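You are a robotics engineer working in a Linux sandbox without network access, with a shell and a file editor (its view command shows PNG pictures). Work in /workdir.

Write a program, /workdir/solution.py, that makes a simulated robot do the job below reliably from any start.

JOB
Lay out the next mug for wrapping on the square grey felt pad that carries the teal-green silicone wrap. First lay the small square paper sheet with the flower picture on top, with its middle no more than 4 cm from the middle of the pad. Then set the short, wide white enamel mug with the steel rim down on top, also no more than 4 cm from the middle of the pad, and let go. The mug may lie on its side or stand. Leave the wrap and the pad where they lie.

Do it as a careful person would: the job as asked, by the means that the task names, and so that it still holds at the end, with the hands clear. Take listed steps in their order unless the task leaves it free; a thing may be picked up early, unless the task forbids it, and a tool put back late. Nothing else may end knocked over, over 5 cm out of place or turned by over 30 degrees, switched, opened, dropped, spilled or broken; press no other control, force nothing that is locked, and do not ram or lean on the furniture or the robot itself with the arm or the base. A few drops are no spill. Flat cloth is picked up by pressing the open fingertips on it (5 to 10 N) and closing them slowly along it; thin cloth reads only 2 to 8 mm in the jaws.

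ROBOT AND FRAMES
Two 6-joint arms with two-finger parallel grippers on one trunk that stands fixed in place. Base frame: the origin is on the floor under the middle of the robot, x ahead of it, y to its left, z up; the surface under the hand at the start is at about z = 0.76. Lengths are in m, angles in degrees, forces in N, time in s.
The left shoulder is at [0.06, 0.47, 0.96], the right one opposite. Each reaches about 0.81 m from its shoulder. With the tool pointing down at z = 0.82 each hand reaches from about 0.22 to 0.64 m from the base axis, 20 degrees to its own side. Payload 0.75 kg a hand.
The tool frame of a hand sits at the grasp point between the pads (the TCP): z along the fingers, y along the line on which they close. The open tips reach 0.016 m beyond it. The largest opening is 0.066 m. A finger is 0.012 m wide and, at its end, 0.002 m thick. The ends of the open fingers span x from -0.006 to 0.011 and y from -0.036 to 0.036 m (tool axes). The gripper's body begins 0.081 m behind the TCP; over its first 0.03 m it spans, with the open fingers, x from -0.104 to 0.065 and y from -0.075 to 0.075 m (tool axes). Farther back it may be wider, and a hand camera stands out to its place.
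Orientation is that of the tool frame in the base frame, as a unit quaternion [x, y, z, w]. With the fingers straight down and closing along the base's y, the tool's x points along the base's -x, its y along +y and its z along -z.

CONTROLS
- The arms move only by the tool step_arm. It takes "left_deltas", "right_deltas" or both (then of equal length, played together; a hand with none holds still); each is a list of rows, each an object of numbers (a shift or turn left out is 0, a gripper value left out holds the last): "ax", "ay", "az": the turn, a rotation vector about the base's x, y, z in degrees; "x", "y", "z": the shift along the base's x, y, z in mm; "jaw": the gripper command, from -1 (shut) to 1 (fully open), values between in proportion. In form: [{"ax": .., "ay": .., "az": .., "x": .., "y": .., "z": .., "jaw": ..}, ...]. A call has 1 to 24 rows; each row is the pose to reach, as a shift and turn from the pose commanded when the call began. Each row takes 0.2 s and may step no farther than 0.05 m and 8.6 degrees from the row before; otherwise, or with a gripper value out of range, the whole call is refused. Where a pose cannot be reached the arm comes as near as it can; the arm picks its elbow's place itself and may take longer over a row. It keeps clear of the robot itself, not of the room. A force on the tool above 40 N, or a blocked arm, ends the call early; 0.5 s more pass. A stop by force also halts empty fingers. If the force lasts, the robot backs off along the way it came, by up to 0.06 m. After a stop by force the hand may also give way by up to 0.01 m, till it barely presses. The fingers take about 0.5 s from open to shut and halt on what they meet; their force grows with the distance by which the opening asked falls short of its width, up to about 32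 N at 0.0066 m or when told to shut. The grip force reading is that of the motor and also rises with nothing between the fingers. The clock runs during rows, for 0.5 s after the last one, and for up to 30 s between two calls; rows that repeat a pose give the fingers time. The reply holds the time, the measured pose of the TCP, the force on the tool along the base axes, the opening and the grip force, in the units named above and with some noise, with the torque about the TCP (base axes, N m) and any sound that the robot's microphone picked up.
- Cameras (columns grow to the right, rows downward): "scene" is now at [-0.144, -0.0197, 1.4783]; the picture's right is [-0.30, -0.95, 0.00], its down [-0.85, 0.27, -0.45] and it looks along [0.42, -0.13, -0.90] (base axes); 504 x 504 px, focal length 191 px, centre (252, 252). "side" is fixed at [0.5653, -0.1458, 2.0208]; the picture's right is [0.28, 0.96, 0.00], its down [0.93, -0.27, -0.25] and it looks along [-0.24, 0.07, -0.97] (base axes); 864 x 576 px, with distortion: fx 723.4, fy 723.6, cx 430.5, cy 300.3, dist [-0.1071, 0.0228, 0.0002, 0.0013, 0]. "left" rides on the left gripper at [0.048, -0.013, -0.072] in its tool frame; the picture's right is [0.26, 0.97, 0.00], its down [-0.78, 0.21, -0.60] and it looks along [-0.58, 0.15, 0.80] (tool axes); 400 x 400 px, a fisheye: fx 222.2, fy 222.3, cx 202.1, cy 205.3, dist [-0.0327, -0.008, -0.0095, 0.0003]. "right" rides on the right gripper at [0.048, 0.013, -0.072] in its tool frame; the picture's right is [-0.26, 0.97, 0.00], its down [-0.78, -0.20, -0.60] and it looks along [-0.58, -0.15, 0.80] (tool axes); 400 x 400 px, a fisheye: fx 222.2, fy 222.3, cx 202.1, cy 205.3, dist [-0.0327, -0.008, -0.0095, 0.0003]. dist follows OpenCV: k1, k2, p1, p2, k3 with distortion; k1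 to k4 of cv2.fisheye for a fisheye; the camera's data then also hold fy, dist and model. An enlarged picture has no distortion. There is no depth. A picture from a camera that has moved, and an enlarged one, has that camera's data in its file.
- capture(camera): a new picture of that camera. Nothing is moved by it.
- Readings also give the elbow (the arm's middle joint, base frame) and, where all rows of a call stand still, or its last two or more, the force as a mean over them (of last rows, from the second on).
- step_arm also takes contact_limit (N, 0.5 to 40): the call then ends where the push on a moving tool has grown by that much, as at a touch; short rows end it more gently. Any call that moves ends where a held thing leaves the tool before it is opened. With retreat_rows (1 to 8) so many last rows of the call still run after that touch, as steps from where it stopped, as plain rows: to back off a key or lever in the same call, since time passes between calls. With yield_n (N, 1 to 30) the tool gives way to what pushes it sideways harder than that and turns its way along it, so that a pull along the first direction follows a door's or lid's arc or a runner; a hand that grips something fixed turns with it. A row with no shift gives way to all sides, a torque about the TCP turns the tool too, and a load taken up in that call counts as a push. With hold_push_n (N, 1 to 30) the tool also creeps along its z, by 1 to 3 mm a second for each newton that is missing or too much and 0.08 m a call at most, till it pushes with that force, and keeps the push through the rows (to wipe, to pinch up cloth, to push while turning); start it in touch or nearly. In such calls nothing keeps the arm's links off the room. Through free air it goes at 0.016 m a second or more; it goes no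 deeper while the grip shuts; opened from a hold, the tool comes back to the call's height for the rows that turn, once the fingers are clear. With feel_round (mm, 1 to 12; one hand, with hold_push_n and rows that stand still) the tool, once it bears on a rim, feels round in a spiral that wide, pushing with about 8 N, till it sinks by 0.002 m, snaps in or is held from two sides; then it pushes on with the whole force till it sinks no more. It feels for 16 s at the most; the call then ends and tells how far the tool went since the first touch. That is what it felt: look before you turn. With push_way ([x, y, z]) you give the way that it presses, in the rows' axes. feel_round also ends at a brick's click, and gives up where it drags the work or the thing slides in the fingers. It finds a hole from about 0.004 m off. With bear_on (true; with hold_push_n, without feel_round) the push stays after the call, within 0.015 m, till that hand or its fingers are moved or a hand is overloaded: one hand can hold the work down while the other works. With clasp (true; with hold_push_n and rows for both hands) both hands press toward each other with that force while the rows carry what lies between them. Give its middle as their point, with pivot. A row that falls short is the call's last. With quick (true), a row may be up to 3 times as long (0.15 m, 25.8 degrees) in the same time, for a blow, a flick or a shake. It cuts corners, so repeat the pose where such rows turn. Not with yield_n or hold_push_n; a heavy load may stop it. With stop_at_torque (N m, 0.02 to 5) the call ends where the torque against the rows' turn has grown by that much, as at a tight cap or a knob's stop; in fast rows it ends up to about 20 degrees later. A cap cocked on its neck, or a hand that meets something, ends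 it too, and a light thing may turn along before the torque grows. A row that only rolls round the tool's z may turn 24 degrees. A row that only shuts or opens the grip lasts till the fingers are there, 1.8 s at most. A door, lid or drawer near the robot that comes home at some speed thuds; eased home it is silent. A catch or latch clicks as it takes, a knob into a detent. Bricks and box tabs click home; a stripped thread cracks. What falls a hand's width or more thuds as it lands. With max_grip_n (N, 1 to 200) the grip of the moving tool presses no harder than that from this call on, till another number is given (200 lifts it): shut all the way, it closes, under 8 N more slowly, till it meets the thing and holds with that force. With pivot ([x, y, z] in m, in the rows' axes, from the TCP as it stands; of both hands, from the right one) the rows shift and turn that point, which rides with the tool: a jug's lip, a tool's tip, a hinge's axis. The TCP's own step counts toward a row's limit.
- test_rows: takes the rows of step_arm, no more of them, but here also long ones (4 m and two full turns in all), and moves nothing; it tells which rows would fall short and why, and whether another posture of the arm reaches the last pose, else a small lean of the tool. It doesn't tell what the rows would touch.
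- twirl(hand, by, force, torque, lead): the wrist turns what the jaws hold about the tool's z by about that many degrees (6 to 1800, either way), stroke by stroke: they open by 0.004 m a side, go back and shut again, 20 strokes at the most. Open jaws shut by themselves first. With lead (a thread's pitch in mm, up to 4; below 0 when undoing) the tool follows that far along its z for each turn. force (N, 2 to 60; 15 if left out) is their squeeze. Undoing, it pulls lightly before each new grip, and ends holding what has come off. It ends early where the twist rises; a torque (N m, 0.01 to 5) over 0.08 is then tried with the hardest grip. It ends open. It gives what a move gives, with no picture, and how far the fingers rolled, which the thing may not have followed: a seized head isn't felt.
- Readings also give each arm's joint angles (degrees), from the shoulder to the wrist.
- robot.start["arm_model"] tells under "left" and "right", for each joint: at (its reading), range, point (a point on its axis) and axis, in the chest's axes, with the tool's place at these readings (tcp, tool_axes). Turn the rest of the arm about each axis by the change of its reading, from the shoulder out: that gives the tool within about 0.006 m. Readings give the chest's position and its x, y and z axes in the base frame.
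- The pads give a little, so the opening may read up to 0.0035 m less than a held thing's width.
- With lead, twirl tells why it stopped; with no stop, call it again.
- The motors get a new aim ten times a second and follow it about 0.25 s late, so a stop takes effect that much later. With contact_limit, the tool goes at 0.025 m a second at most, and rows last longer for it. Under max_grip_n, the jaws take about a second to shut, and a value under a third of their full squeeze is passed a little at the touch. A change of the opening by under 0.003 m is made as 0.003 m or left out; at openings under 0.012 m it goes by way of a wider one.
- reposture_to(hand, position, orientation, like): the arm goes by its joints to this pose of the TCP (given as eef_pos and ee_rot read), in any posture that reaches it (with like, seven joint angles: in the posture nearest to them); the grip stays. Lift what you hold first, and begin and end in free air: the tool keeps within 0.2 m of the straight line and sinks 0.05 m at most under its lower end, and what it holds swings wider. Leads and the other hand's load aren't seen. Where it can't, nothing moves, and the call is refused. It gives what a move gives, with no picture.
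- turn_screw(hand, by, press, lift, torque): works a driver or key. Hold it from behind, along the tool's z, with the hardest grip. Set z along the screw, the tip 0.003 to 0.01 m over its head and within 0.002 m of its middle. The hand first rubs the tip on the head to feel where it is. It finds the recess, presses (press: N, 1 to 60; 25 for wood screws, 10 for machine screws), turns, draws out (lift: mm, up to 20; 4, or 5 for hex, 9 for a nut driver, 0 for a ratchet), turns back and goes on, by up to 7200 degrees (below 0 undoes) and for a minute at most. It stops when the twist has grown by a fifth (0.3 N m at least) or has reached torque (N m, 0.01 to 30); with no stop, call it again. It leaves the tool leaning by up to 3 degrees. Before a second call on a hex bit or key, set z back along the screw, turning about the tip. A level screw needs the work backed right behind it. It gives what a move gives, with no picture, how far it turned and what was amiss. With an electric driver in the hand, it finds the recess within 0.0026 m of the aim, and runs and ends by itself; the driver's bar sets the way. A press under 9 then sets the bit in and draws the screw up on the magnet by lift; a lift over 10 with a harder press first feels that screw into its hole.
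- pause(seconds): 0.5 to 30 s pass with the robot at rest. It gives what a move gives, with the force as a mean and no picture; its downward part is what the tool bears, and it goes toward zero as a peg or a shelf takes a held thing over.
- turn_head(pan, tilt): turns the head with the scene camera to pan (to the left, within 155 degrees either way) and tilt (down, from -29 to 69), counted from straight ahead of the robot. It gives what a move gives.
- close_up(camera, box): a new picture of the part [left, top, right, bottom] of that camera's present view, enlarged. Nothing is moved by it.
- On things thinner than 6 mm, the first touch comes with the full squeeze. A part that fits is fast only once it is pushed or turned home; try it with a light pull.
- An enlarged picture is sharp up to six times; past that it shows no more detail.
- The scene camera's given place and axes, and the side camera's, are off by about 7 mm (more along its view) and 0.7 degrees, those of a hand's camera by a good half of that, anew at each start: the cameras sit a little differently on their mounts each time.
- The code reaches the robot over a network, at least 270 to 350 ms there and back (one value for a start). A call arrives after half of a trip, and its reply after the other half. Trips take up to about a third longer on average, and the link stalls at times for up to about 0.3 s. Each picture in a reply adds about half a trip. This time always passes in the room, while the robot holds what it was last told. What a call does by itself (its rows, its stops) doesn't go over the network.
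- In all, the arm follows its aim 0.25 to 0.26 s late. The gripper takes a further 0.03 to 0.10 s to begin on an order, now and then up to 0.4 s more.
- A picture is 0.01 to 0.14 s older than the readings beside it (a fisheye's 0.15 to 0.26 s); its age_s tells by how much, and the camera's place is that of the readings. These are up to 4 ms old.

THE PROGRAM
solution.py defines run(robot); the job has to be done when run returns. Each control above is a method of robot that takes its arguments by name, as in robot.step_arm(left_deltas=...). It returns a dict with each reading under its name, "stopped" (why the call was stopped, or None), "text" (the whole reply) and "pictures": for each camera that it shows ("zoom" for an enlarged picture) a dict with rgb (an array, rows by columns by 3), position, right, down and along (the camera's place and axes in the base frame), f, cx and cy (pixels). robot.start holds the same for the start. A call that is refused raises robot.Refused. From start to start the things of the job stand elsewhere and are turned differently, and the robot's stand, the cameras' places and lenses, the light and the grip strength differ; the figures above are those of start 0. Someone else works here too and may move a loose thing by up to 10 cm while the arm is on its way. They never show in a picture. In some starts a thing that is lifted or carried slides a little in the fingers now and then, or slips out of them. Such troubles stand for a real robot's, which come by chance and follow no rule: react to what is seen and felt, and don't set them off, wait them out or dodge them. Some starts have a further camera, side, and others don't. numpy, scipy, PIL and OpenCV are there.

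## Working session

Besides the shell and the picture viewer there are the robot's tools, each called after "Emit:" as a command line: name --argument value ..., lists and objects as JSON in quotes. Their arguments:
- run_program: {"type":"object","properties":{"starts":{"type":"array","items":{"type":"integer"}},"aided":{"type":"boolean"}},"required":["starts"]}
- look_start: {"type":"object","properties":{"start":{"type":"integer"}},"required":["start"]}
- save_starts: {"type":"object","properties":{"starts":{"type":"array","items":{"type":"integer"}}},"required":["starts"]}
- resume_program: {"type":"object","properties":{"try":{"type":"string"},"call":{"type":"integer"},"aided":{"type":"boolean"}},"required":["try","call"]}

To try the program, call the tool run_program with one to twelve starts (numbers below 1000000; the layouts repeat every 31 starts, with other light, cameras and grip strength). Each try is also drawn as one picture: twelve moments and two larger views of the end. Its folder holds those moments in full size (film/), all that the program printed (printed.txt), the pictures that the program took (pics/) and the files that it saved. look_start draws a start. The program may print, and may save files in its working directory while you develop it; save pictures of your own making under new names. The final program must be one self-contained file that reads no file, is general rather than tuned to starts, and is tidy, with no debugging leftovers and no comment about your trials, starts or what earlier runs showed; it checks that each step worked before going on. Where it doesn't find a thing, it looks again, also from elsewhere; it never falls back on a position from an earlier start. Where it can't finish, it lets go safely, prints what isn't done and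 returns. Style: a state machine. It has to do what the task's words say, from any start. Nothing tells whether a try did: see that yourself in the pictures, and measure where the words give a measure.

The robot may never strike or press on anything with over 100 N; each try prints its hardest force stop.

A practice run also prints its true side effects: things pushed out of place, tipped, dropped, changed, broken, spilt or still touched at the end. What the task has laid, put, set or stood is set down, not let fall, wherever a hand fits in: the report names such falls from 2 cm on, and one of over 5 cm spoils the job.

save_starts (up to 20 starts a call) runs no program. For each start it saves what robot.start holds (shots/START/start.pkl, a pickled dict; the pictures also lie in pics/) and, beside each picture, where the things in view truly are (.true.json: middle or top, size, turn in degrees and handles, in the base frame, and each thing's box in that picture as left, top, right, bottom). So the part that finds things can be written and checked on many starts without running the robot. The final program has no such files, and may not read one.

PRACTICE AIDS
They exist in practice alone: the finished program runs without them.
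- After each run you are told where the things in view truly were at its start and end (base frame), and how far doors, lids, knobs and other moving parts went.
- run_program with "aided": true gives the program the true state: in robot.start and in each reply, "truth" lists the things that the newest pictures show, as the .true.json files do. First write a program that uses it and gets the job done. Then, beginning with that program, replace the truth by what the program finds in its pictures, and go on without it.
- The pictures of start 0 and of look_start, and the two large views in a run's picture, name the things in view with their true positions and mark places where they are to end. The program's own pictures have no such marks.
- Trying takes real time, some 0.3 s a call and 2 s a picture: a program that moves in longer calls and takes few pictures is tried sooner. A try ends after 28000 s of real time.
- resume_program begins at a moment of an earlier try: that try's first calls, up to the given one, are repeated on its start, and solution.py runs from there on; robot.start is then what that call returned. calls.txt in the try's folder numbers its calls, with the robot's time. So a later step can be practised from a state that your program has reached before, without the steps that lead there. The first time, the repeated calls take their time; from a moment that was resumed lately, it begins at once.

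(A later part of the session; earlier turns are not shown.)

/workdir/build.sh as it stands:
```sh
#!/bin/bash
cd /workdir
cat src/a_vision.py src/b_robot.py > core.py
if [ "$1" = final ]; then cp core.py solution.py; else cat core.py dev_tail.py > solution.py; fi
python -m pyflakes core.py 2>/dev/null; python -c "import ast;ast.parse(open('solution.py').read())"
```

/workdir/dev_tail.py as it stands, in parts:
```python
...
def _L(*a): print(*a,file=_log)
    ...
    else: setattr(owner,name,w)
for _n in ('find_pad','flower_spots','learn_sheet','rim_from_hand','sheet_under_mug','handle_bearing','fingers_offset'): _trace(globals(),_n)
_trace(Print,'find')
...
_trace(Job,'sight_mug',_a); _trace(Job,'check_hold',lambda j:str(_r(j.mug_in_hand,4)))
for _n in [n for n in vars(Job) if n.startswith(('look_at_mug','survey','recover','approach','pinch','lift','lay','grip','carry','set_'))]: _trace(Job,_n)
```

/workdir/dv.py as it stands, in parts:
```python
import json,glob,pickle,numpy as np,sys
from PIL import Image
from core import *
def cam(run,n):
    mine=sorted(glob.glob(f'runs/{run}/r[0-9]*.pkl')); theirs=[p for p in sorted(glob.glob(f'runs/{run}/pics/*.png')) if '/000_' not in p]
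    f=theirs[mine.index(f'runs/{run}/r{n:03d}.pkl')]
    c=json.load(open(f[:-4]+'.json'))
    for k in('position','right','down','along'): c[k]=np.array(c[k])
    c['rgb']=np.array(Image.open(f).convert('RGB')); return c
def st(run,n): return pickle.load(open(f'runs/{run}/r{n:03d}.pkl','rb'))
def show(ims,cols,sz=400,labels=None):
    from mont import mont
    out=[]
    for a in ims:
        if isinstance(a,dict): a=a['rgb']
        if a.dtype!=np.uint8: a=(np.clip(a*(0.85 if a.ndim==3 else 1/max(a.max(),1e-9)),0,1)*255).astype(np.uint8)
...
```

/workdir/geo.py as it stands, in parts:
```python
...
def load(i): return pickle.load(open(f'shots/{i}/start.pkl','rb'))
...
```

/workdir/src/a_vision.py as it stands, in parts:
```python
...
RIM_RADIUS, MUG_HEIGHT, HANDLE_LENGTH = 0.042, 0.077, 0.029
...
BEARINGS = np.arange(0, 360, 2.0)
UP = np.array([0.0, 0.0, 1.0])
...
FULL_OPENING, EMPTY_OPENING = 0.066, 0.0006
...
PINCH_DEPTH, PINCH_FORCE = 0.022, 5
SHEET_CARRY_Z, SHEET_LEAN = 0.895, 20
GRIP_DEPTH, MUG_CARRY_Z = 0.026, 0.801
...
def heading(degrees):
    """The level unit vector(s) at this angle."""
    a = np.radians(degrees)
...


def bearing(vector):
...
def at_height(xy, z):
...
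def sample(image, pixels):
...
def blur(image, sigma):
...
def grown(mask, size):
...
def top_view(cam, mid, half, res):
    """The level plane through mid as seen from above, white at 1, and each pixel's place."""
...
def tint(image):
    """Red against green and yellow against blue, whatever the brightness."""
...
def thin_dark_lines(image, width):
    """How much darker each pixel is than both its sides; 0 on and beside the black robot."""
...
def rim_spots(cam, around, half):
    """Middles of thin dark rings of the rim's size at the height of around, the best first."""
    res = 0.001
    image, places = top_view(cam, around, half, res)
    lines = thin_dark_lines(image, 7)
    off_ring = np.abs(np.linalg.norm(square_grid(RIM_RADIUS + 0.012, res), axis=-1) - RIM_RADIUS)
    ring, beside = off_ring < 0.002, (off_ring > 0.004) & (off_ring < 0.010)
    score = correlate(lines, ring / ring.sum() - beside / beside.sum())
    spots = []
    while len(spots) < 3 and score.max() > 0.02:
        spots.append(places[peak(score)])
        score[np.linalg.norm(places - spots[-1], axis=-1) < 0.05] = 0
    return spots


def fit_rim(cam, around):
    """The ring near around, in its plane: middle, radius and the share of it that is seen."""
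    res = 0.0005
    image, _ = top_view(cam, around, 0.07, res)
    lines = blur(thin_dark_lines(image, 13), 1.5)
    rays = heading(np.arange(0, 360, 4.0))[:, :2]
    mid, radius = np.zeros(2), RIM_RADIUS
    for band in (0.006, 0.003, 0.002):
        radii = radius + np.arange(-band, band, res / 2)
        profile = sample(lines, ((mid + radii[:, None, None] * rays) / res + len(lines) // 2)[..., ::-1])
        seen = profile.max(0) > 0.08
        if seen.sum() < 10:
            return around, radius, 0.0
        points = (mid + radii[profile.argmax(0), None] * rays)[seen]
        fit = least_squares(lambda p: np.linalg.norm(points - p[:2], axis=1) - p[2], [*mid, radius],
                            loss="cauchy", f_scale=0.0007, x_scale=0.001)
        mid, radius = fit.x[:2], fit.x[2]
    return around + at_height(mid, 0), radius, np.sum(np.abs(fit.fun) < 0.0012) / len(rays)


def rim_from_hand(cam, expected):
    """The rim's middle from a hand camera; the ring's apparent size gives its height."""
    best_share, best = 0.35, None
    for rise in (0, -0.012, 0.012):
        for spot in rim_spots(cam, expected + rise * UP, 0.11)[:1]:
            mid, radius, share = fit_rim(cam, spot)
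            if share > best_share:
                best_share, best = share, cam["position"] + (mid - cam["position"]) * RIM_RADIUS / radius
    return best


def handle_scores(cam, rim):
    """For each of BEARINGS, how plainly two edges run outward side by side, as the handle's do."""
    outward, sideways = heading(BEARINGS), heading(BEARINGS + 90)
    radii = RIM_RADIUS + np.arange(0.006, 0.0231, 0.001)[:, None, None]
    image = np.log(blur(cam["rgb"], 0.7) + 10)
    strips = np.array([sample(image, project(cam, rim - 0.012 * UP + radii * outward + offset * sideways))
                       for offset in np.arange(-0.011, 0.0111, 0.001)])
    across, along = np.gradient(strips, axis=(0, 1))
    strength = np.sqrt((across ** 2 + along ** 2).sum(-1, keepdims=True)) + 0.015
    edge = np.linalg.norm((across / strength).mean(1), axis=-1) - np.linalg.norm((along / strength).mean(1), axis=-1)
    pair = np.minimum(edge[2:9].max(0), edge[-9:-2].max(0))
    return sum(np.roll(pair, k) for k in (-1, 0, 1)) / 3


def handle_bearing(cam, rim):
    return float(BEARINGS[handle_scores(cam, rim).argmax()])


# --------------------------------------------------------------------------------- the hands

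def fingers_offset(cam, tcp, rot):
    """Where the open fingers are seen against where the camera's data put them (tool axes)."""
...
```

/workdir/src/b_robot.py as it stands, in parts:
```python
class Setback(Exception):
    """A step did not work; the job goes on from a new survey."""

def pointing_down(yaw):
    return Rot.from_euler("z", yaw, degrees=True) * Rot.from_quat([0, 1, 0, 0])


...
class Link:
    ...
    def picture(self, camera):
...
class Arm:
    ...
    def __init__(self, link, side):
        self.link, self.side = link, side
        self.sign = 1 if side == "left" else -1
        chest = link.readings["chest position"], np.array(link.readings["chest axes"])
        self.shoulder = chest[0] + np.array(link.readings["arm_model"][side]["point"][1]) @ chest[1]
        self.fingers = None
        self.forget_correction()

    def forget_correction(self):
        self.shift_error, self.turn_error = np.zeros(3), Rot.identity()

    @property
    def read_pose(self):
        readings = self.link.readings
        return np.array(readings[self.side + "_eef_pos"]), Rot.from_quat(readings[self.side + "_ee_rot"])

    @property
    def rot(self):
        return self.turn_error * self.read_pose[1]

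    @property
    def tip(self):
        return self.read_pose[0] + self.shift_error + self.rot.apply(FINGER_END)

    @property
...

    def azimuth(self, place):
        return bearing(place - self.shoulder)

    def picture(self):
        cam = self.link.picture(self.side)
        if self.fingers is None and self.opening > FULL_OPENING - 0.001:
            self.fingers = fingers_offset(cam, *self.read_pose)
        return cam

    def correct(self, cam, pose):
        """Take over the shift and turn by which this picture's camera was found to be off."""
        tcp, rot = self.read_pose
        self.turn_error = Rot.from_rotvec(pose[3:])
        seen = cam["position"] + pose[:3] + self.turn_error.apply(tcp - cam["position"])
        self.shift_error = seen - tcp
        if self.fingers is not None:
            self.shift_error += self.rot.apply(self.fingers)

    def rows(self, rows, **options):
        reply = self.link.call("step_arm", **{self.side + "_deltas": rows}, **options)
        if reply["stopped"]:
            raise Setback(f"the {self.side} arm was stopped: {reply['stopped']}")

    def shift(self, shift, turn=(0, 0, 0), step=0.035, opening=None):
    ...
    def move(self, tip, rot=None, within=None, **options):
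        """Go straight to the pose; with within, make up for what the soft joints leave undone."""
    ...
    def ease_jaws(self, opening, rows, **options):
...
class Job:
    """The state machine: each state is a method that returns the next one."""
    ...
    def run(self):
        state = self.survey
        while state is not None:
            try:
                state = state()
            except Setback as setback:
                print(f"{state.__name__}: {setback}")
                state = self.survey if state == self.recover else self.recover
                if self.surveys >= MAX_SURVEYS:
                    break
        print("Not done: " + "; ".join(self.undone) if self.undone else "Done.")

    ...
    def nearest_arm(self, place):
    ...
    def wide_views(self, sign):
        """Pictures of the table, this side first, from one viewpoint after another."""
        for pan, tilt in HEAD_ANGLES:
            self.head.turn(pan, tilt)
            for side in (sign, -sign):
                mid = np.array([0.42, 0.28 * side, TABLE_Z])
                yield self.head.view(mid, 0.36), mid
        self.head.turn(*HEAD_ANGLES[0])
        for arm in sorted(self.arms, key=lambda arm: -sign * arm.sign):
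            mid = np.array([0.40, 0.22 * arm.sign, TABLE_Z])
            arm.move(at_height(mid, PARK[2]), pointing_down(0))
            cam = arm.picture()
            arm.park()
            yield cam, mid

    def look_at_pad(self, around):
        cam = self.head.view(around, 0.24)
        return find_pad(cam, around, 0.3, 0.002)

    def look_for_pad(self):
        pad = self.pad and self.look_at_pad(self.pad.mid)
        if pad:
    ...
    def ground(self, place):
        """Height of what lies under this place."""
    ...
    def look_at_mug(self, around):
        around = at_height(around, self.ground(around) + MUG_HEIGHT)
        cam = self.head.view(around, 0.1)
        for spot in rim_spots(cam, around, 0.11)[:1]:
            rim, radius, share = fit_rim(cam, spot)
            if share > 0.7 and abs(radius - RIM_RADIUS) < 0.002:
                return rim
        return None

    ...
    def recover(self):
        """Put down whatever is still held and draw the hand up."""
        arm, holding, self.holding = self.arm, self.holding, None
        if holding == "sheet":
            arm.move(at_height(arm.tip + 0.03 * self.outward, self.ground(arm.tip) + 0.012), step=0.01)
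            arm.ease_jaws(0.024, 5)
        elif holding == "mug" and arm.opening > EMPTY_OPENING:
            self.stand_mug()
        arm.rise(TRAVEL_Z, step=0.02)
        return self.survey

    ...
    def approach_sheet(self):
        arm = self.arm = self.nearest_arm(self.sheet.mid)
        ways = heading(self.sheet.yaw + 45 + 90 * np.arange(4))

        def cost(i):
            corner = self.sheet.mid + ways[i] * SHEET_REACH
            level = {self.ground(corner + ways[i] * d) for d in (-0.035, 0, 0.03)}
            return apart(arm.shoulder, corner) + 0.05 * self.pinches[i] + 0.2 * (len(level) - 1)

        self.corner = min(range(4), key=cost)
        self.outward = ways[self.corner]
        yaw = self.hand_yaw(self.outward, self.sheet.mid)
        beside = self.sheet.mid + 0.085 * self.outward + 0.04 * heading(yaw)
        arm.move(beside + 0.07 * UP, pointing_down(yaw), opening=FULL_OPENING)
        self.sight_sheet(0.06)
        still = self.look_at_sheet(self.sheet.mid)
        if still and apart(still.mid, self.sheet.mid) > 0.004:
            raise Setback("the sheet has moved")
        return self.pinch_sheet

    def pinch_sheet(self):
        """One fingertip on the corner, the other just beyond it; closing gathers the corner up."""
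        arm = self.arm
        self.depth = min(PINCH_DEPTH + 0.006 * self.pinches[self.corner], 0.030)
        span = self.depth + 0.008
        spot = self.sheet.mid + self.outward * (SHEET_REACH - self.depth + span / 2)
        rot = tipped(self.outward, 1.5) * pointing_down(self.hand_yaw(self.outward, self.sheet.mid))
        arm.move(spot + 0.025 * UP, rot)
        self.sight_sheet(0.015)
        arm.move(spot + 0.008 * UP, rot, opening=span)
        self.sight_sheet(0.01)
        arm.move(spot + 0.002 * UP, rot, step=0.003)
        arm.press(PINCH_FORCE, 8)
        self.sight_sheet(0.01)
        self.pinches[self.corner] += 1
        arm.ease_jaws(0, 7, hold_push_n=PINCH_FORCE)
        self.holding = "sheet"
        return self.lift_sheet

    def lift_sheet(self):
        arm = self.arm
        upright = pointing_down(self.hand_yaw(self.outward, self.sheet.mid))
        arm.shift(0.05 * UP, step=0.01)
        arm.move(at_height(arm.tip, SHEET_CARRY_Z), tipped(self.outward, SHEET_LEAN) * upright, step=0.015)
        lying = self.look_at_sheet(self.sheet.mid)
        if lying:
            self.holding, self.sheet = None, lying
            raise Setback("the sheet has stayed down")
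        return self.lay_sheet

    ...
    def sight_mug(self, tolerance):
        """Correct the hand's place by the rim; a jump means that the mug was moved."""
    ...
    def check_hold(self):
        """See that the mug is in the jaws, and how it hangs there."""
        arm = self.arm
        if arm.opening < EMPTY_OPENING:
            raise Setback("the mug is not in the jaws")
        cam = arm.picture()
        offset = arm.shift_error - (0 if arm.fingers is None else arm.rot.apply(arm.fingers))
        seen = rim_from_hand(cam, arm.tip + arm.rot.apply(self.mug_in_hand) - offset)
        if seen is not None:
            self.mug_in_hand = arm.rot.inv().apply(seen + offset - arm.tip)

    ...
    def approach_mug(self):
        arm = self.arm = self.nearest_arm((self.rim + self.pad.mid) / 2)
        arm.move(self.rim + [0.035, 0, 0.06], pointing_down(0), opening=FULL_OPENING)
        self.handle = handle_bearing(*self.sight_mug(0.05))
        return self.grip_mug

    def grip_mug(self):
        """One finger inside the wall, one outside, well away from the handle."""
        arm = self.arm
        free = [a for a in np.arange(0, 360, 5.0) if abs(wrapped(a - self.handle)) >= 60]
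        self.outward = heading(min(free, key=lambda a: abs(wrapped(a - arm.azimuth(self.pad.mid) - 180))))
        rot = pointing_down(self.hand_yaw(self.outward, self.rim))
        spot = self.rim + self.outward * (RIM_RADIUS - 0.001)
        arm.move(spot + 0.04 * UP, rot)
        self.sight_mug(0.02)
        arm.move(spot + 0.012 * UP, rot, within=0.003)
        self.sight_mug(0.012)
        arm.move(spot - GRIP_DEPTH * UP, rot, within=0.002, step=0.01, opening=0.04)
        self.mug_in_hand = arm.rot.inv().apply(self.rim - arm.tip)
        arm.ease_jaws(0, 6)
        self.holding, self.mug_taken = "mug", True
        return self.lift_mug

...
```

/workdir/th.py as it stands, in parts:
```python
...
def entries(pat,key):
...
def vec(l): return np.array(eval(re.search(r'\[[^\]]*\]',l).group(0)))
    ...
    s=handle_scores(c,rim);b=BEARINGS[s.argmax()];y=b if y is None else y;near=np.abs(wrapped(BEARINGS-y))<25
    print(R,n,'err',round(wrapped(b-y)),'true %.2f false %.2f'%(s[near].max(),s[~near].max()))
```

View /tmp/m.png

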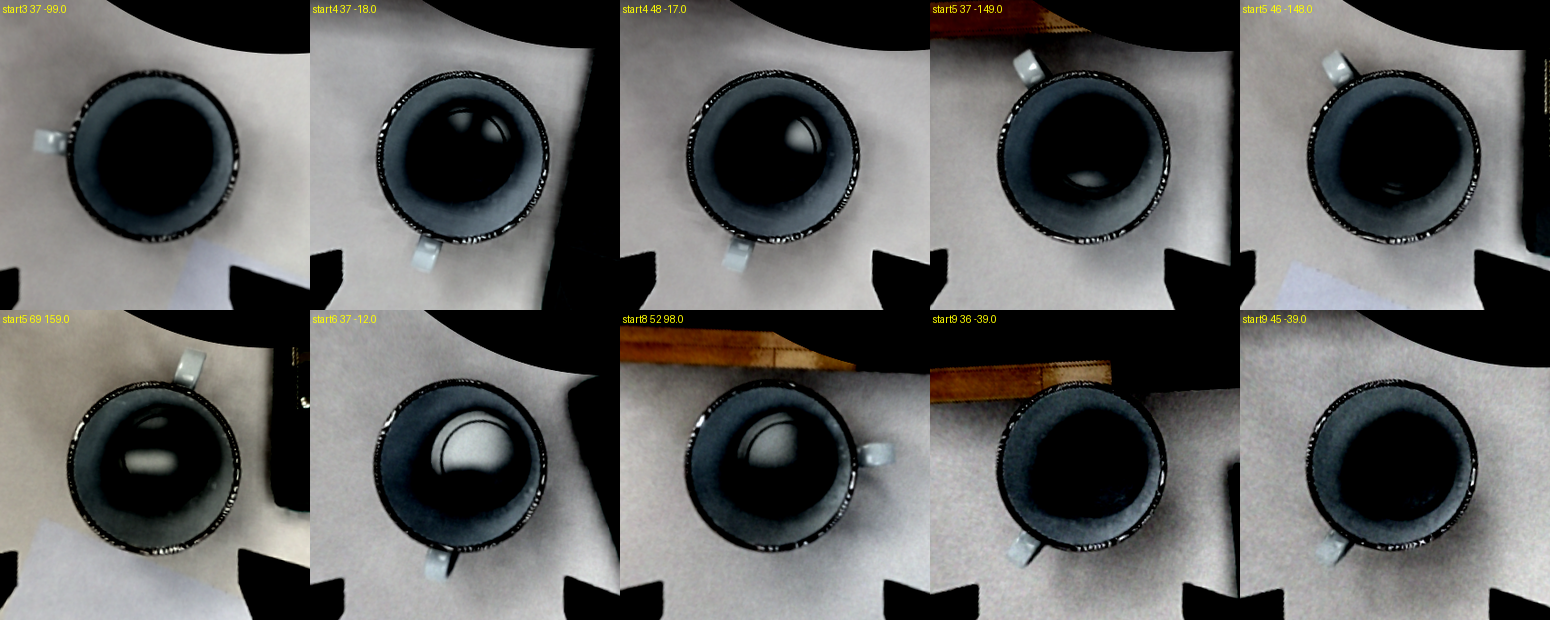

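```bash
cd /workdir; python - <<'E'
p='src/a_vision.py';s=open(p).read()
a=s.index('def handle_scores');b=s.index('def handle_bearing')
s=s[:a]+'''def handle_scores(cam, rim):
    """For each of BEARINGS, how plainly a bar of the enamel's cool white sticks out from the rim."""
    res = 0.0005
    image, _ = top_view(cam, rim - 0.012 * UP, 0.075, res)
    light = ~grown(image.min(-1) < 0.6, 5)
    cool = np.clip(-blur(tint(image), 1.5)[..., 0], -0.01, 0.02) * light
    radii = RIM_RADIUS + np.arange(0.007, 0.0181, 0.001)[:, None, None]

    def strip(offsets):
        spots = [radii * heading(BEARINGS) + offset * heading(BEARINGS + 90) for offset in offsets]
        return sample(cool, np.concatenate(spots)[..., 1::-1] / res + len(cool) // 2).mean(0)

    beside = np.linspace(0.008, 0.012, 5)
    return strip(np.linspace(-0.004, 0.004, 9)) - np.maximum(strip(beside), strip(-beside))


'''+s[b:]
open(p,'w').write(s)
E
./build.sh; sed -i "s/'true %.2f false %.2f'%(s\[near\].max(),s\[~near\].max())/'true %.1f false %.1f'%(1000*s[near].max(),1000*s[~near].max())/" th.py; python th.py '01[1-9]*'; python - <<'E'
from dv import *
for n in('x10_right','x11_right'):
    p,s,t=pickle.load(open(f'runs/005_start0/{n}.pkl','rb'))
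    r=rim_from_hand(p,np.array([0.3,-0.3,0.837]));sc=handle_scores(p,r);print(r,handle_bearing(p,r),t['enamel mug']['yaw']%360,sc.max())
p=cam('010_start2',38);r=rim_from_hand(p,np.array([0.28,-0.38,0.83]));print(handle_bearing(p,r),319,handle_scores(p,r).max())
E
```

```text
011_start3 37 err 3 true 9.6 false 2.3
011_start4 37 err -4 true 10.3 false 0.5
011_start4 48 err -3 true 10.0 false 0.3
011_start5 37 err 3 true 9.0 false 0.9
011_start5 46 err 2 true 11.2 false 0.5
011_start5 69 err 1 true 12.0 false 0.9
011_start6 37 err -4 true 9.8 false 0.6
011_start8 52 err -4 true 9.1 false 3.0
011_start9 36 err 3 true 10.4 false 1.3
011_start9 45 err 1 true 9.3 false 1.9
[ 0.30911266 -0.30299685  0.83971121] 196.0 198.0 0.010224805
[ 0.30752    -0.30369253  0.8395527 ] 196.0 198.0 0.011131305
320.0 319 0.009543585
```

```bash
cd /workdir; python - <<'E'
p='src/a_vision.py';s=open(p).read()
a=s.index('def fit_rim');b=s.index('def rim_from_hand')
s=s[:a]+'''def fit_rim(cam, around):
    """The ring near around: middle, radius and the share of it that is seen.

    A mug that stands tilted shows an oval; its true radius is then the one across the line of sight.
    """
    res = 0.0005
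    image, _ = top_view(cam, around, 0.07, res)
    lines = blur(thin_dark_lines(image, 13), 1.5)
    angles = np.arange(0, 360, 4.0)
    rays = heading(angles)[:, :2]
    across = bearing(around - cam["position"]) + 90
    oval = np.c_[np.ones(len(angles)), heading(2 * (angles - across))[:, :2] - [1, 0]]
    mid, shape = np.zeros(2), np.array([RIM_RADIUS, 0, 0])
    for band in (0.009, 0.005, 0.003, 0.002):
        radii = oval @ shape + np.arange(-band, band, res / 2)[:, None]
        profile = sample(lines, ((mid + radii[..., None] * rays) / res + len(lines) // 2)[..., ::-1])
        seen = profile.max(0) > 0.08
        if seen.sum() < 15:
            return around, RIM_RADIUS, 0.0
        points = (mid + radii[profile.argmax(0), np.arange(len(rays)), None] * rays)[seen]

        def misfit(p):
            return np.r_[np.linalg.norm(points - p[:2], axis=1) - oval[seen] @ p[2:], 0.5 * p[3:]]

        fit = least_squares(misfit, [*mid, *shape], loss="cauchy", f_scale=0.0007, x_scale=0.001)
        mid, shape = fit.x[:2], fit.x[2:]
    return around + at_height(mid, 0), shape[0], np.sum(np.abs(fit.fun[:-2]) < 0.0012) / len(rays)


'''+s[b:]
s=s.replace("while len(spots) < 3 and score.max() > 0.02:","while len(spots) < 5 and score.max() > 0.015:")
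s=s.replace('''def handle_bearing(cam, rim):
    return float(BEARINGS[handle_scores(cam, rim).argmax()])


''','')
open(p,'w').write(s)

p='src/b_robot.py';s=open(p).read()
s=s.replace('''def pointing_down(''','''class Slipped(Setback):
    """What the hand held has left its fingers."""


def pointing_down(''',1)
s=s.replace('''            raise Setback(f"the {self.side} arm was stopped: {reply['stopped']}")
''','''            raise (Slipped if "left the tool" in reply["stopped"] else Setback)(reply["stopped"])
''')
s=s.replace('''        self.fingers = None
''','''        self.finger_sightings = []
''')
s=s.replace('''        if self.fingers is None and self.opening > FULL_OPENING - 0.001:
            self.fingers = fingers_offset(cam, *self.read_pose)
        return cam
''','''        if self.opening > FULL_OPENING - 0.001:
            offset = fingers_offset(cam, *self.read_pose)
            if offset is not None:
                self.finger_sightings.append(offset)
        return cam
''')
s=s.replace('''    def azimuth(self, place):''','''    @property
    def mount_error(self):
        """How far the fingers are from where the camera's data put them."""
        return self.rot.apply(np.median(self.finger_sightings or [np.zeros(3)], axis=0))

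    def azimuth(self, place):''')
s=s.replace('''        self.shift_error = seen - tcp
        if self.fingers is not None:
            self.shift_error += self.rot.apply(self.fingers)
''','''        self.shift_error = seen + self.mount_error - tcp
''')
s=s.replace("offset = arm.shift_error - (0 if arm.fingers is None else arm.rot.apply(arm.fingers))","offset = arm.shift_error - arm.mount_error")
s=s.replace('''                state = self.survey if state == self.recover else self.recover
''','''                if isinstance(setback, Slipped):
                    self.holding = None
                state = self.survey if state == self.recover else self.recover
''')
s=s.replace('''            arm.move(at_height(arm.tip + 0.03 * self.outward, self.ground(arm.tip) + 0.012), step=0.01)
''','''            drop = max(arm.tip[2] - self.ground(arm.tip) - 0.01, 0)
            arm.shift(drop * (0.25 * self.outward - UP), step=0.01)
''')
s=s.replace('''        arm.ease_jaws(0, 7, hold_push_n=PINCH_FORCE)
        self.holding = "sheet"
''','''        self.holding = "sheet"
        arm.ease_jaws(0, 7, hold_push_n=PINCH_FORCE)
''')
s=s.replace('''            self.holding, self.sheet = None, lying
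            raise Setback("the sheet has stayed down")
''','''            self.sheet = lying
            raise (Slipped if arm.opening < EMPTY_OPENING else Setback)("the sheet has stayed down")
''')
s=s.replace('''        arm = self.arm = self.nearest_arm(self.sheet.mid)
''','''        arm = self.arm = self.nearest_arm(self.sheet.mid)
        arm.picture()
''')
s=s.replace('''        arm.move(self.rim + [0.035, 0, 0.06], pointing_down(0), opening=FULL_OPENING)
        self.handle = handle_bearing(*self.sight_mug(0.05))
        return self.grip_mug
''','''        arm.picture()
        scores = np.zeros(len(BEARINGS))
        for yaw, height in ((0, 0.06), (-50 * arm.sign, 0.08), (50 * arm.sign, 0.08)):
            arm.move(self.rim + 0.03 * heading(yaw) + height * UP, pointing_down(yaw), opening=FULL_OPENING)
            scores = np.maximum(scores, handle_scores(*self.sight_mug(0.04)))
            if scores.max() > 0.006:
                break
        self.handle = BEARINGS[scores.argmax()]
        return self.grip_mug
''')
s=s.replace('''        arm.move(spot - GRIP_DEPTH * UP, rot, within=0.002, step=0.01, opening=0.04)
''','''        arm.move(spot - (GRIP_DEPTH - 0.004) * UP, rot, step=0.01, opening=0.05)
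        self.sight_mug(0.012)
        arm.move(spot - GRIP_DEPTH * UP, rot, within=0.002)
''')
s=s.replace('''            raise Setback("the mug is not in the jaws")''','''            raise Slipped("the mug is not in the jaws")''')
s=s.replace("if share > 0.7 and abs(radius - RIM_RADIUS) < 0.002:","if share > 0.7 and abs(radius - RIM_RADIUS) < 0.0025:")
open(p,'w').write(s)
s=open('dev_tail.py').read()
s=s.replace("'handle_bearing',","").replace("for _n in [n for n in vars(Job)","""_hs=handle_scores
def handle_scores(c,r):
    s=_hs(c,r);_L('* handle_scores ->',BEARINGS[s.argmax()],round(1000*s.max(),1));return s
for _n in [n for n in vars(Job)""")
open('dev_tail.py','w').write(s)
E
cat > dev_drop.py <<'E'

# ---- EXPERIMENT: let the sheet go in the first carry
import os as _os
def _claim(name,L):
    for i,e in enumerate(L):
        try: _os.mkdir(f'/workdir/claims/{name}_{i}'); print('EXP',e); return e
        except FileExistsError: pass
_lay=Job.lay_sheet
def lay_sheet(self):
    if not getattr(self,'_dropped',0):
        self._dropped=1; f=_claim(NAME,FR); arm=self.arm
        goal=at_height(self.pad.mid+self.outward*0.03,SHEET_CARRY_Z)
        arm.move(arm.tip+(goal-arm.tip)*f,step=0.02); arm.ease_jaws(0.014,2)
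        raise Slipped('dropped on purpose')
    return _lay(self)
Job.lay_sheet=lay_sheet
Job.approach_mug=lambda self:None
E
./build.sh; (echo 'NAME="d1";FR=[0.05,0.35,0.55,0.75]'; cat dev_drop.py) >> solution.py
python - <<'E'
from th import *
for R,n,L,i in entries('01[01]*','look_at_mug'):
    if n>100: continue
    c=cam(R,n);T=st(R,n)[1]['enamel mug'];M=np.array(T['centre'])-0.0145*heading(T['yaw']);M[2]+=0.038
    q=rim_spots(c,M,0.11)
    if q: r=fit_rim(c,q[0]);print(R,n,np.round(r[1:],4),end='; ')
print()
for R,n,L,i in entries('011_start[59]','rim_from_hand'):
    if 'None' in L[i]: print(R,n,'was None');continue
    c=cam(R,n);e=vec(L[i]);r=rim_from_hand(c,e);print(n,None if r is None else np.round((r-e)*1000,1),round(fit_rim(c,e)[2],2),end='; ')
E
```

```text
010_start2 36 [0.0424 0.9889]; 010_start2 68 [0.0419 0.9556]; 011_start3 35 [0.0422 0.9667]; 011_start3 67 [0.0419 0.9444]; 011_start3 89 [0.0419 0.9667]; 011_start4 35 [0.0427 0.9889]; 011_start4 44 [0.0429 0.5667]; 011_start4 46 [0.0426 0.9889]; 011_start4 75 [0.042  0.9333]; 011_start4 97 [0.0421 0.9778]; 011_start5 35 [0.0427 0.9778]; 011_start5 44 [0.0425 0.7333]; 011_start5 64 [0.0419 0.5667]; 011_start5 66 [0.0424 0.9778]; 011_start5 95 [0.0424 0.9667]; 011_start6 35 [0.0426 0.9778]; 011_start6 64 [0.0422 0.9111]; 011_start8 50 [0.0419 0.9889]; 011_start8 77 [0.043  0.8111]; 011_start8 100 [0.0431 0.8444]; 011_start9 34 [0.0429 0.9444]; 011_start9 43 [0.0428 0.8222]; 011_start9 71 [0.0424 0.9778]; 
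37 [-0.2  0.   1.2] 0.83; 39 [ 0.2 -0.   0.3] 0.61; 46 [-0.1  0.1  0.8] 0.89; 48 [ 0.  -0.  -0.1] 0.83; 50 [ 0.2  0.1 -0.2] 0.74; 57 [ 0.7  1.  -1.5] 0.5; 69 [-0.1 -0.   0.2] 0.91; 71 [ 0.4  0.1 -0.2] 0.81; 73 [ 0.5  0.1 -0.3] 0.81; 80 [ 0.6  0.6 -1.2] 0.57; 84 [ 0.6 -0.3 -0.3] 0.54; 86 [-0.2  0.2 -0.4] 0.53; 36 [-0.1 -0.1 -0.5] 0.91; 38 [-1.5  0.6  0.4] 0.4; 45 [ 0.  -0.2 -1.2] 0.91; 47 [ 0.2 -0.  -0.5] 0.78; 50 [ 0.7 -0.  -1. ] 0.8; 56 [ 2.3  1.5 -3.6] 0.62; 60 [ 2.5  1.3 -3.7] 0.63; 62 [ 1.1  0.1 -1.1] 0.62; 
```

Emit:
run_program --starts '[10,11,12,13]' --aided true

```text
start 10: the program ran to its end; ended at 236 s after 156 calls; force stops 0; side effects: none; picture: runs/012_start10/film.png
truly, at the start (base frame, m): coaster transfer sheet middle [0.45, 0.21, 0.761], its own corners [[0.497, 0.262, 0.762], [0.503, 0.163, 0.761], [0.403, 0.157, 0.762], [0.397, 0.257, 0.762]], 100% lying open; pressing pad middle [0.403, -0.042, 0.766], turned -163.0 degrees; enamel mug middle [0.455, -0.368, 0.799], turned -100.0 degrees; teal silicone wrap hasp middle [0.298, -0.075, 0.786], turned to 124.0 degrees (shut 0.0, open -80.0); teal silicone wrap middle [0.403, -0.042, 0.774], its own corners [[0.484, 0.046, 0.778], [0.286, -0.017, 0.778], [0.322, -0.13, 0.778], [0.52, -0.067, 0.778]], 100% lying open; teal silicone wrap latch bar middle [0.297, -0.076, 0.776], turned -162.0 degrees; teal silicone wrap hook bar middle [0.512, -0.007, 0.776], turned -162.0 degrees; butcher paper sheet middle [0.64, -0.216, 0.76], its own corners [[0.622, -0.067, 0.76], [0.52, -0.306, 0.761], [0.659, -0.365, 0.761], [0.76, -0.126, 0.76]], 100% lying open; tumbler lid middle [0.642, 0.088, 0.768], turned -70.0 degrees; seam tape middle [0.775, -0.035, 0.806],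 turned -55.0 degrees; trivet middle [0.68, -0.47, 0.769], turned -85.0 degrees
truly, at the end (base frame, m): coaster transfer sheet middle [0.511, 0.052, 0.782], its own corners [[0.549, 0.11, 0.789], [0.568, 0.012, 0.781], [0.47, -0.006, 0.787], [0.472, 0.08, 0.787]], 100% lying open; pressing pad middle [0.416, -0.02, 0.766], turned -163.0 degrees; enamel mug middle [0.455, -0.368, 0.799], turned -100.0 degrees; oven glove middle [0.392, 0.771, 0.774], turned -86.0 degrees; coaster blank middle [0.63, -0.62, 0.762], turned -84.0 degrees; narrow heat tape roll middle [0.695, 0.603, 0.824], turned 43.0 degrees; tape drum middle [0.697, 0.6, 0.825], turned to -0.0 degrees (shut 0.0, open 360.0); trivet middle [0.68, -0.47, 0.769], turned -85.0 degrees; tape dispenser middle [0.684, 0.588, 0.801], turned 43.0 degrees
truly, parts that move: teal silicone wrap hasp turns from 0 (shut) to -80 (open) degrees: 124 at the start, 124 to 124.6 on the way, 124.6 at the end; tape drum turns from 0 (shut) to 360 (open) degrees: -0 at the start, -0 to -0 on the way, -0 at the end; basket release button slides from 0 (shut) to 5 (open) mm: -0 at the start, -0 to -0 on the way, -0 at the end; button guard slides from 0 (shut) to 22 (open) mm: 0 at the start, 0 to 0 on the way, 0 at the end; air fryer timer dial turns from 0 (shut) to 300 (open) degrees: 0 at the start, 0 to 0 on the way, 0 at the end; air fryer drawer slides from 0 (shut) to 235 (open) mm: 0 at the start, 0 to 0 on the way, 0 at the end
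pinch_sheet: stopped in row 6 (left hand): the held thing left the tool; the commanded pose is now the measured one
EXP 0.75
lay_sheet: dropped on purpose
lift_sheet: stopped in row 4 (left hand): the held thing left the tool; the commanded pose is now the measured one
lift_sheet: the sheet has stayed down
lift_sheet: the sheet has stayed down
lift_sheet: the sheet has stayed down
pinch_sheet: the sheet has moved
pinch_sheet: the sheet has moved
Not done: the sheet is not seen within 4 cm of the pad's middle; the mug is not seen standing within 4 cm of the pad's middle

start 11: the program ran to its end; ended at 98 s after 59 calls; force stops 0; side effects: none; picture: runs/012_start11/film.png
truly, at the start (base frame, m): coaster transfer sheet middle [0.4, 0.26, 0.761], its own corners [[0.447, 0.312, 0.762], [0.453, 0.213, 0.761], [0.353, 0.207, 0.762], [0.348, 0.307, 0.762]], 100% lying open; pressing pad middle [0.335, 0.044, 0.766], turned 8.0 degrees; enamel mug middle [0.381, -0.334, 0.799], turned -62.0 degrees; teal silicone wrap hasp middle [0.444, 0.06, 0.786], turned to 124.1 degrees (shut 0.0, open -80.0); teal silicone wrap latch bar middle [0.445, 0.061, 0.776], turned 9.0 degrees; teal silicone wrap middle [0.335, 0.044, 0.774], its own corners [[0.241, -0.03, 0.778], [0.447, 0.001, 0.778], [0.429, 0.118, 0.778], [0.223, 0.087, 0.778]], 100% lying open; butcher paper sheet middle [0.59, -0.166, 0.76], its own corners [[0.572, -0.017, 0.76], [0.47, -0.257, 0.761], [0.609, -0.315, 0.761], [0.71, -0.076, 0.76]], 100% lying open; teal silicone wrap hook bar middle [0.222, 0.027, 0.776], turned 9.0 degrees; tumbler lid middle [0.592, 0.138, 0.768], turned -70.0 degrees; button guard middle [0.77, 0.23, 0.956], slid to 0.0 (shut 0.0, open 0.022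); basket release button middle [0.771, 0.231, 0.95], slid to -0.0 (shut 0.0, open 0.005); steel tumbler middle [0.739, 0.069, 0.802], turned -64.0 degrees; trivet middle [0.63, -0.42, 0.769], turned -85.0 degrees; tumbler transfer paper middle [0.745, 0.066, 0.806], its own corners [[0.684, 0.017, 0.838], [0.7, -0.001, 0.806], [0.831, 0.072, 0.812], [0.813, 0.094, 0.839]], 30% lying open; air fryer timer dial middle [0.797, 0.292, 1.045], turned to 0.0 degrees (shut 0.0, open 300.0)
truly, at the end (base frame, m): coaster transfer sheet middle [0.33, 0.042, 0.778], its own corners [[0.394, 0.07, 0.783], [0.356, -0.022, 0.775], [0.267, 0.016, 0.79], [0.311, 0.087, 0.78]], 98% lying open; pressing pad middle [0.335, 0.044, 0.766], turned 8.0 degrees; enamel mug middle [0.381, -0.334, 0.799], turned -62.0 degrees; coaster blank middle [0.58, -0.57, 0.762], turned -84.0 degrees; oven glove middle [0.342, 0.821, 0.774], turned -86.0 degrees; trivet middle [0.63, -0.42, 0.769], turned -85.0 degrees; tape drum middle [0.647, 0.65, 0.825], turned to -0.0 degrees (shut 0.0, open 360.0); narrow heat tape roll middle [0.645, 0.652, 0.824], turned 43.0 degrees; tape dispenser middle [0.634, 0.638, 0.801], turned 43.0 degrees
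truly, parts that move: teal silicone wrap hasp turns from 0 (shut) to -80 (open) degrees: 124.1 at the start, 124.1 to 124.1 on the way, 124.1 at the end; button guard slides from 0 (shut) to 22 (open) mm: 0 at the start, 0 to 0 on the way, 0 at the end; basket release button slides from 0 (shut) to 5 (open) mm: -0 at the start, -0 to -0 on the way, -0 at the end; air fryer timer dial turns from 0 (shut) to 300 (open) degrees: 0 at the start, 0 to 0 on the way, 0 at the end; tape drum turns from 0 (shut) to 360 (open) degrees: -0 at the start, -0 to -0 on the way, -0 at the end; air fryer drawer slides from 0 (shut) to 235 (open) mm: 0 at the start, 0 to 0 on the way, 0 at the end
EXP 0.35
lay_sheet: dropped on purpose
Not done: the mug is not seen standing within 4 cm of the pad's middle

start 12: the program ran to its end; ended at 274 s after 168 calls; force stops 0; side effects: wrap a was pushed out of place; picture: runs/012_start12/film.png
truly, at the start (base frame, m): coaster transfer sheet middle [0.45, 0.26, 0.761], its own corners [[0.497, 0.312, 0.762], [0.503, 0.213, 0.761], [0.403, 0.207, 0.762], [0.398, 0.307, 0.762]], 100% lying open; pressing pad middle [0.399, 0.026, 0.766], turned -14.0 degrees; enamel mug middle [0.375, -0.217, 0.799], turned -47.0 degrees; teal silicone wrap middle [0.399, 0.026, 0.774], its own corners [[0.285, -0.01, 0.778], [0.488, -0.055, 0.778], [0.513, 0.062, 0.778], [0.31, 0.106, 0.778]], 100% lying open; teal silicone wrap hook bar middle [0.287, 0.051, 0.776], turned -12.0 degrees; teal silicone wrap hasp middle [0.507, 0.002, 0.786], turned to 124.1 degrees (shut 0.0, open -80.0); teal silicone wrap latch bar middle [0.507, 0.002, 0.776], turned -12.0 degrees; tumbler lid middle [0.642, 0.138, 0.768], turned -70.0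 degrees; butcher paper sheet middle [0.64, -0.166, 0.76], its own corners [[0.622, -0.017, 0.76], [0.52, -0.257, 0.761], [0.659, -0.315, 0.761], [0.76, -0.076, 0.76]], 100% lying open; button guard middle [0.82, 0.23, 0.956], slid to 0.0 (shut 0.0, open 0.022); basket release button middle [0.821, 0.231, 0.95], slid to -0.0 (shut 0.0, open 0.005); air fryer timer dial middle [0.847, 0.292, 1.045], turned to 0.0 degrees (shut 0.0, open 300.0); steel tumbler middle [0.789, 0.069, 0.802], turned -64.0 degrees
truly, at the end (base frame, m): coaster transfer sheet middle [0.301, 0.177, 0.781], its own corners [[0.366, 0.201, 0.777], [0.323, 0.112, 0.779], [0.255, 0.158, 0.803], [0.292, 0.218, 0.794]], 92% lying open; pressing pad middle [0.358, 0.077, 0.766], turned -13.0 degrees; enamel mug middle [0.375, -0.217, 0.799], turned -47.0 degrees; oven glove middle [0.392, 0.821, 0.774], turned -86.0 degrees; coaster blank middle [0.63, -0.57, 0.762], turned -84.0 degrees; narrow heat tape roll middle [0.695, 0.652, 0.824], turned 43.0 degrees; tape drum middle [0.697, 0.65, 0.825], turned to -0.0 degrees (shut 0.0, open 360.0); trivet middle [0.68, -0.42, 0.769], turned -85.0 degrees; tape dispenser middle [0.684, 0.638, 0.801], turned 43.0 degrees
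truly, parts that move: teal silicone wrap hasp turns from 0 (shut) to -80 (open) degrees: 124.1 at the start, 124.1 to 125.2 on the way, 125.2 at the end; button guard slides from 0 (shut) to 22 (open) mm: 0 at the start, 0 to 0 on the way, 0 at the end; basket release button slides from 0 (shut) to 5 (open) mm: -0 at the start, -0 to -0 on the way, -0 at the end; air fryer timer dial turns from 0 (shut) to 300 (open) degrees: 0 at the start, 0 to 0 on the way, 0 at the end; tape drum turns from 0 (shut) to 360 (open) degrees: -0 at the start, -0 to -0 on the way, -0 at the end; air fryer drawer slides from 0 (shut) to 235 (open) mm: 0 at the start, 0 to 0 on the way, 0 at the end
pinch_sheet: stopped in row 6 (left hand): the held thing left the tool; the commanded pose is now the measured one
EXP 0.55
lay_sheet: dropped on purpose
lift_sheet: stopped in row 5 (left hand): the held thing left the tool; the commanded pose is now the measured one
pinch_sheet: the sheet has moved
lift_sheet: the sheet has stayed down
lift_sheet: the sheet has stayed down
lift_sheet: the sheet has stayed down
Not done: the sheet is not seen within 4 cm of the pad's middle; the mug is not seen standing within 4 cm of the pad's middle

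start 13: the program ran to its end; ended at 98 s after 58 calls; force stops 0; side effects: none; picture: runs/012_start13/film.png
truly, at the start (base frame, m): coaster transfer sheet middle [0.45, 0.16, 0.761], its own corners [[0.497, 0.212, 0.762], [0.503, 0.113, 0.761], [0.403, 0.107, 0.762], [0.398, 0.207, 0.762]], 100% lying open; pressing pad middle [0.39, -0.066, 0.766], turned 111.0 degrees; enamel mug middle [0.37, -0.3, 0.799], turned 162.0 degrees; teal silicone wrap hasp middle [0.348, 0.036, 0.786], turned to 124.1 degrees (shut 0.0, open -80.0); teal silicone wrap latch bar middle [0.348, 0.037, 0.776], turned 112.0 degrees; teal silicone wrap hook bar middle [0.433, -0.172, 0.776], turned 112.0 degrees; teal silicone wrap middle [0.39, -0.066, 0.774], its own corners [[0.484, -0.139, 0.778], [0.405, 0.053, 0.778], [0.295, 0.008, 0.778], [0.374, -0.185, 0.778]], 100% lying open; butcher paper sheet middle [0.64, -0.266, 0.76], its own corners [[0.622, -0.117, 0.76], [0.52, -0.357, 0.761], [0.658, -0.415, 0.761], [0.76, -0.176, 0.76]], 100% lying open; tumbler lid middle [0.642, 0.038, 0.768], turned -70.0 degrees; trivet middle [0.68, -0.52, 0.769], turned -85.0 degrees
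truly, at the end (base frame, m): coaster transfer sheet middle [0.386, -0.063, 0.775], its own corners [[0.445, -0.024, 0.776], [0.425, -0.122, 0.776], [0.327, -0.102, 0.776], [0.358, -0.02, 0.775]], 100% lying open; pressing pad middle [0.388, -0.063, 0.766], turned 111.0 degrees; enamel mug middle [0.37, -0.3, 0.799], turned 162.0 degrees; oven glove middle [0.392, 0.721, 0.774], turned -86.0 degrees; coaster blank middle [0.63, -0.67, 0.762], turned -84.0 degrees; narrow heat tape roll middle [0.695, 0.552, 0.824], turned 43.0 degrees; tape drum middle [0.697, 0.55, 0.825], turned to -0.0 degrees (shut 0.0, open 360.0); trivet middle [0.68, -0.52, 0.769], turned -85.0 degrees; tape dispenser middle [0.684, 0.538, 0.801], turned 43.0 degrees; teal silicone wrap hook bar middle [0.431, -0.168, 0.777], turned 112.0 degrees
truly, parts that move: teal silicone wrap hasp turns from 0 (shut) to -80 (open) degrees: 124.1 at the start, 124.1 to 124.1 on the way, 124.1 at the end; tape drum turns from 0 (shut) to 360 (open) degrees: -0 at the start, -0 to -0 on the way, -0 at the end; air fryer drawer slides from 0 (shut) to 235 (open) mm: 0 at the start, 0 to 0 on the way, 0 at the end
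EXP 0.05
lay_sheet: dropped on purpose
Not done: the mug is not seen standing within 4 cm of the pad's middle
```

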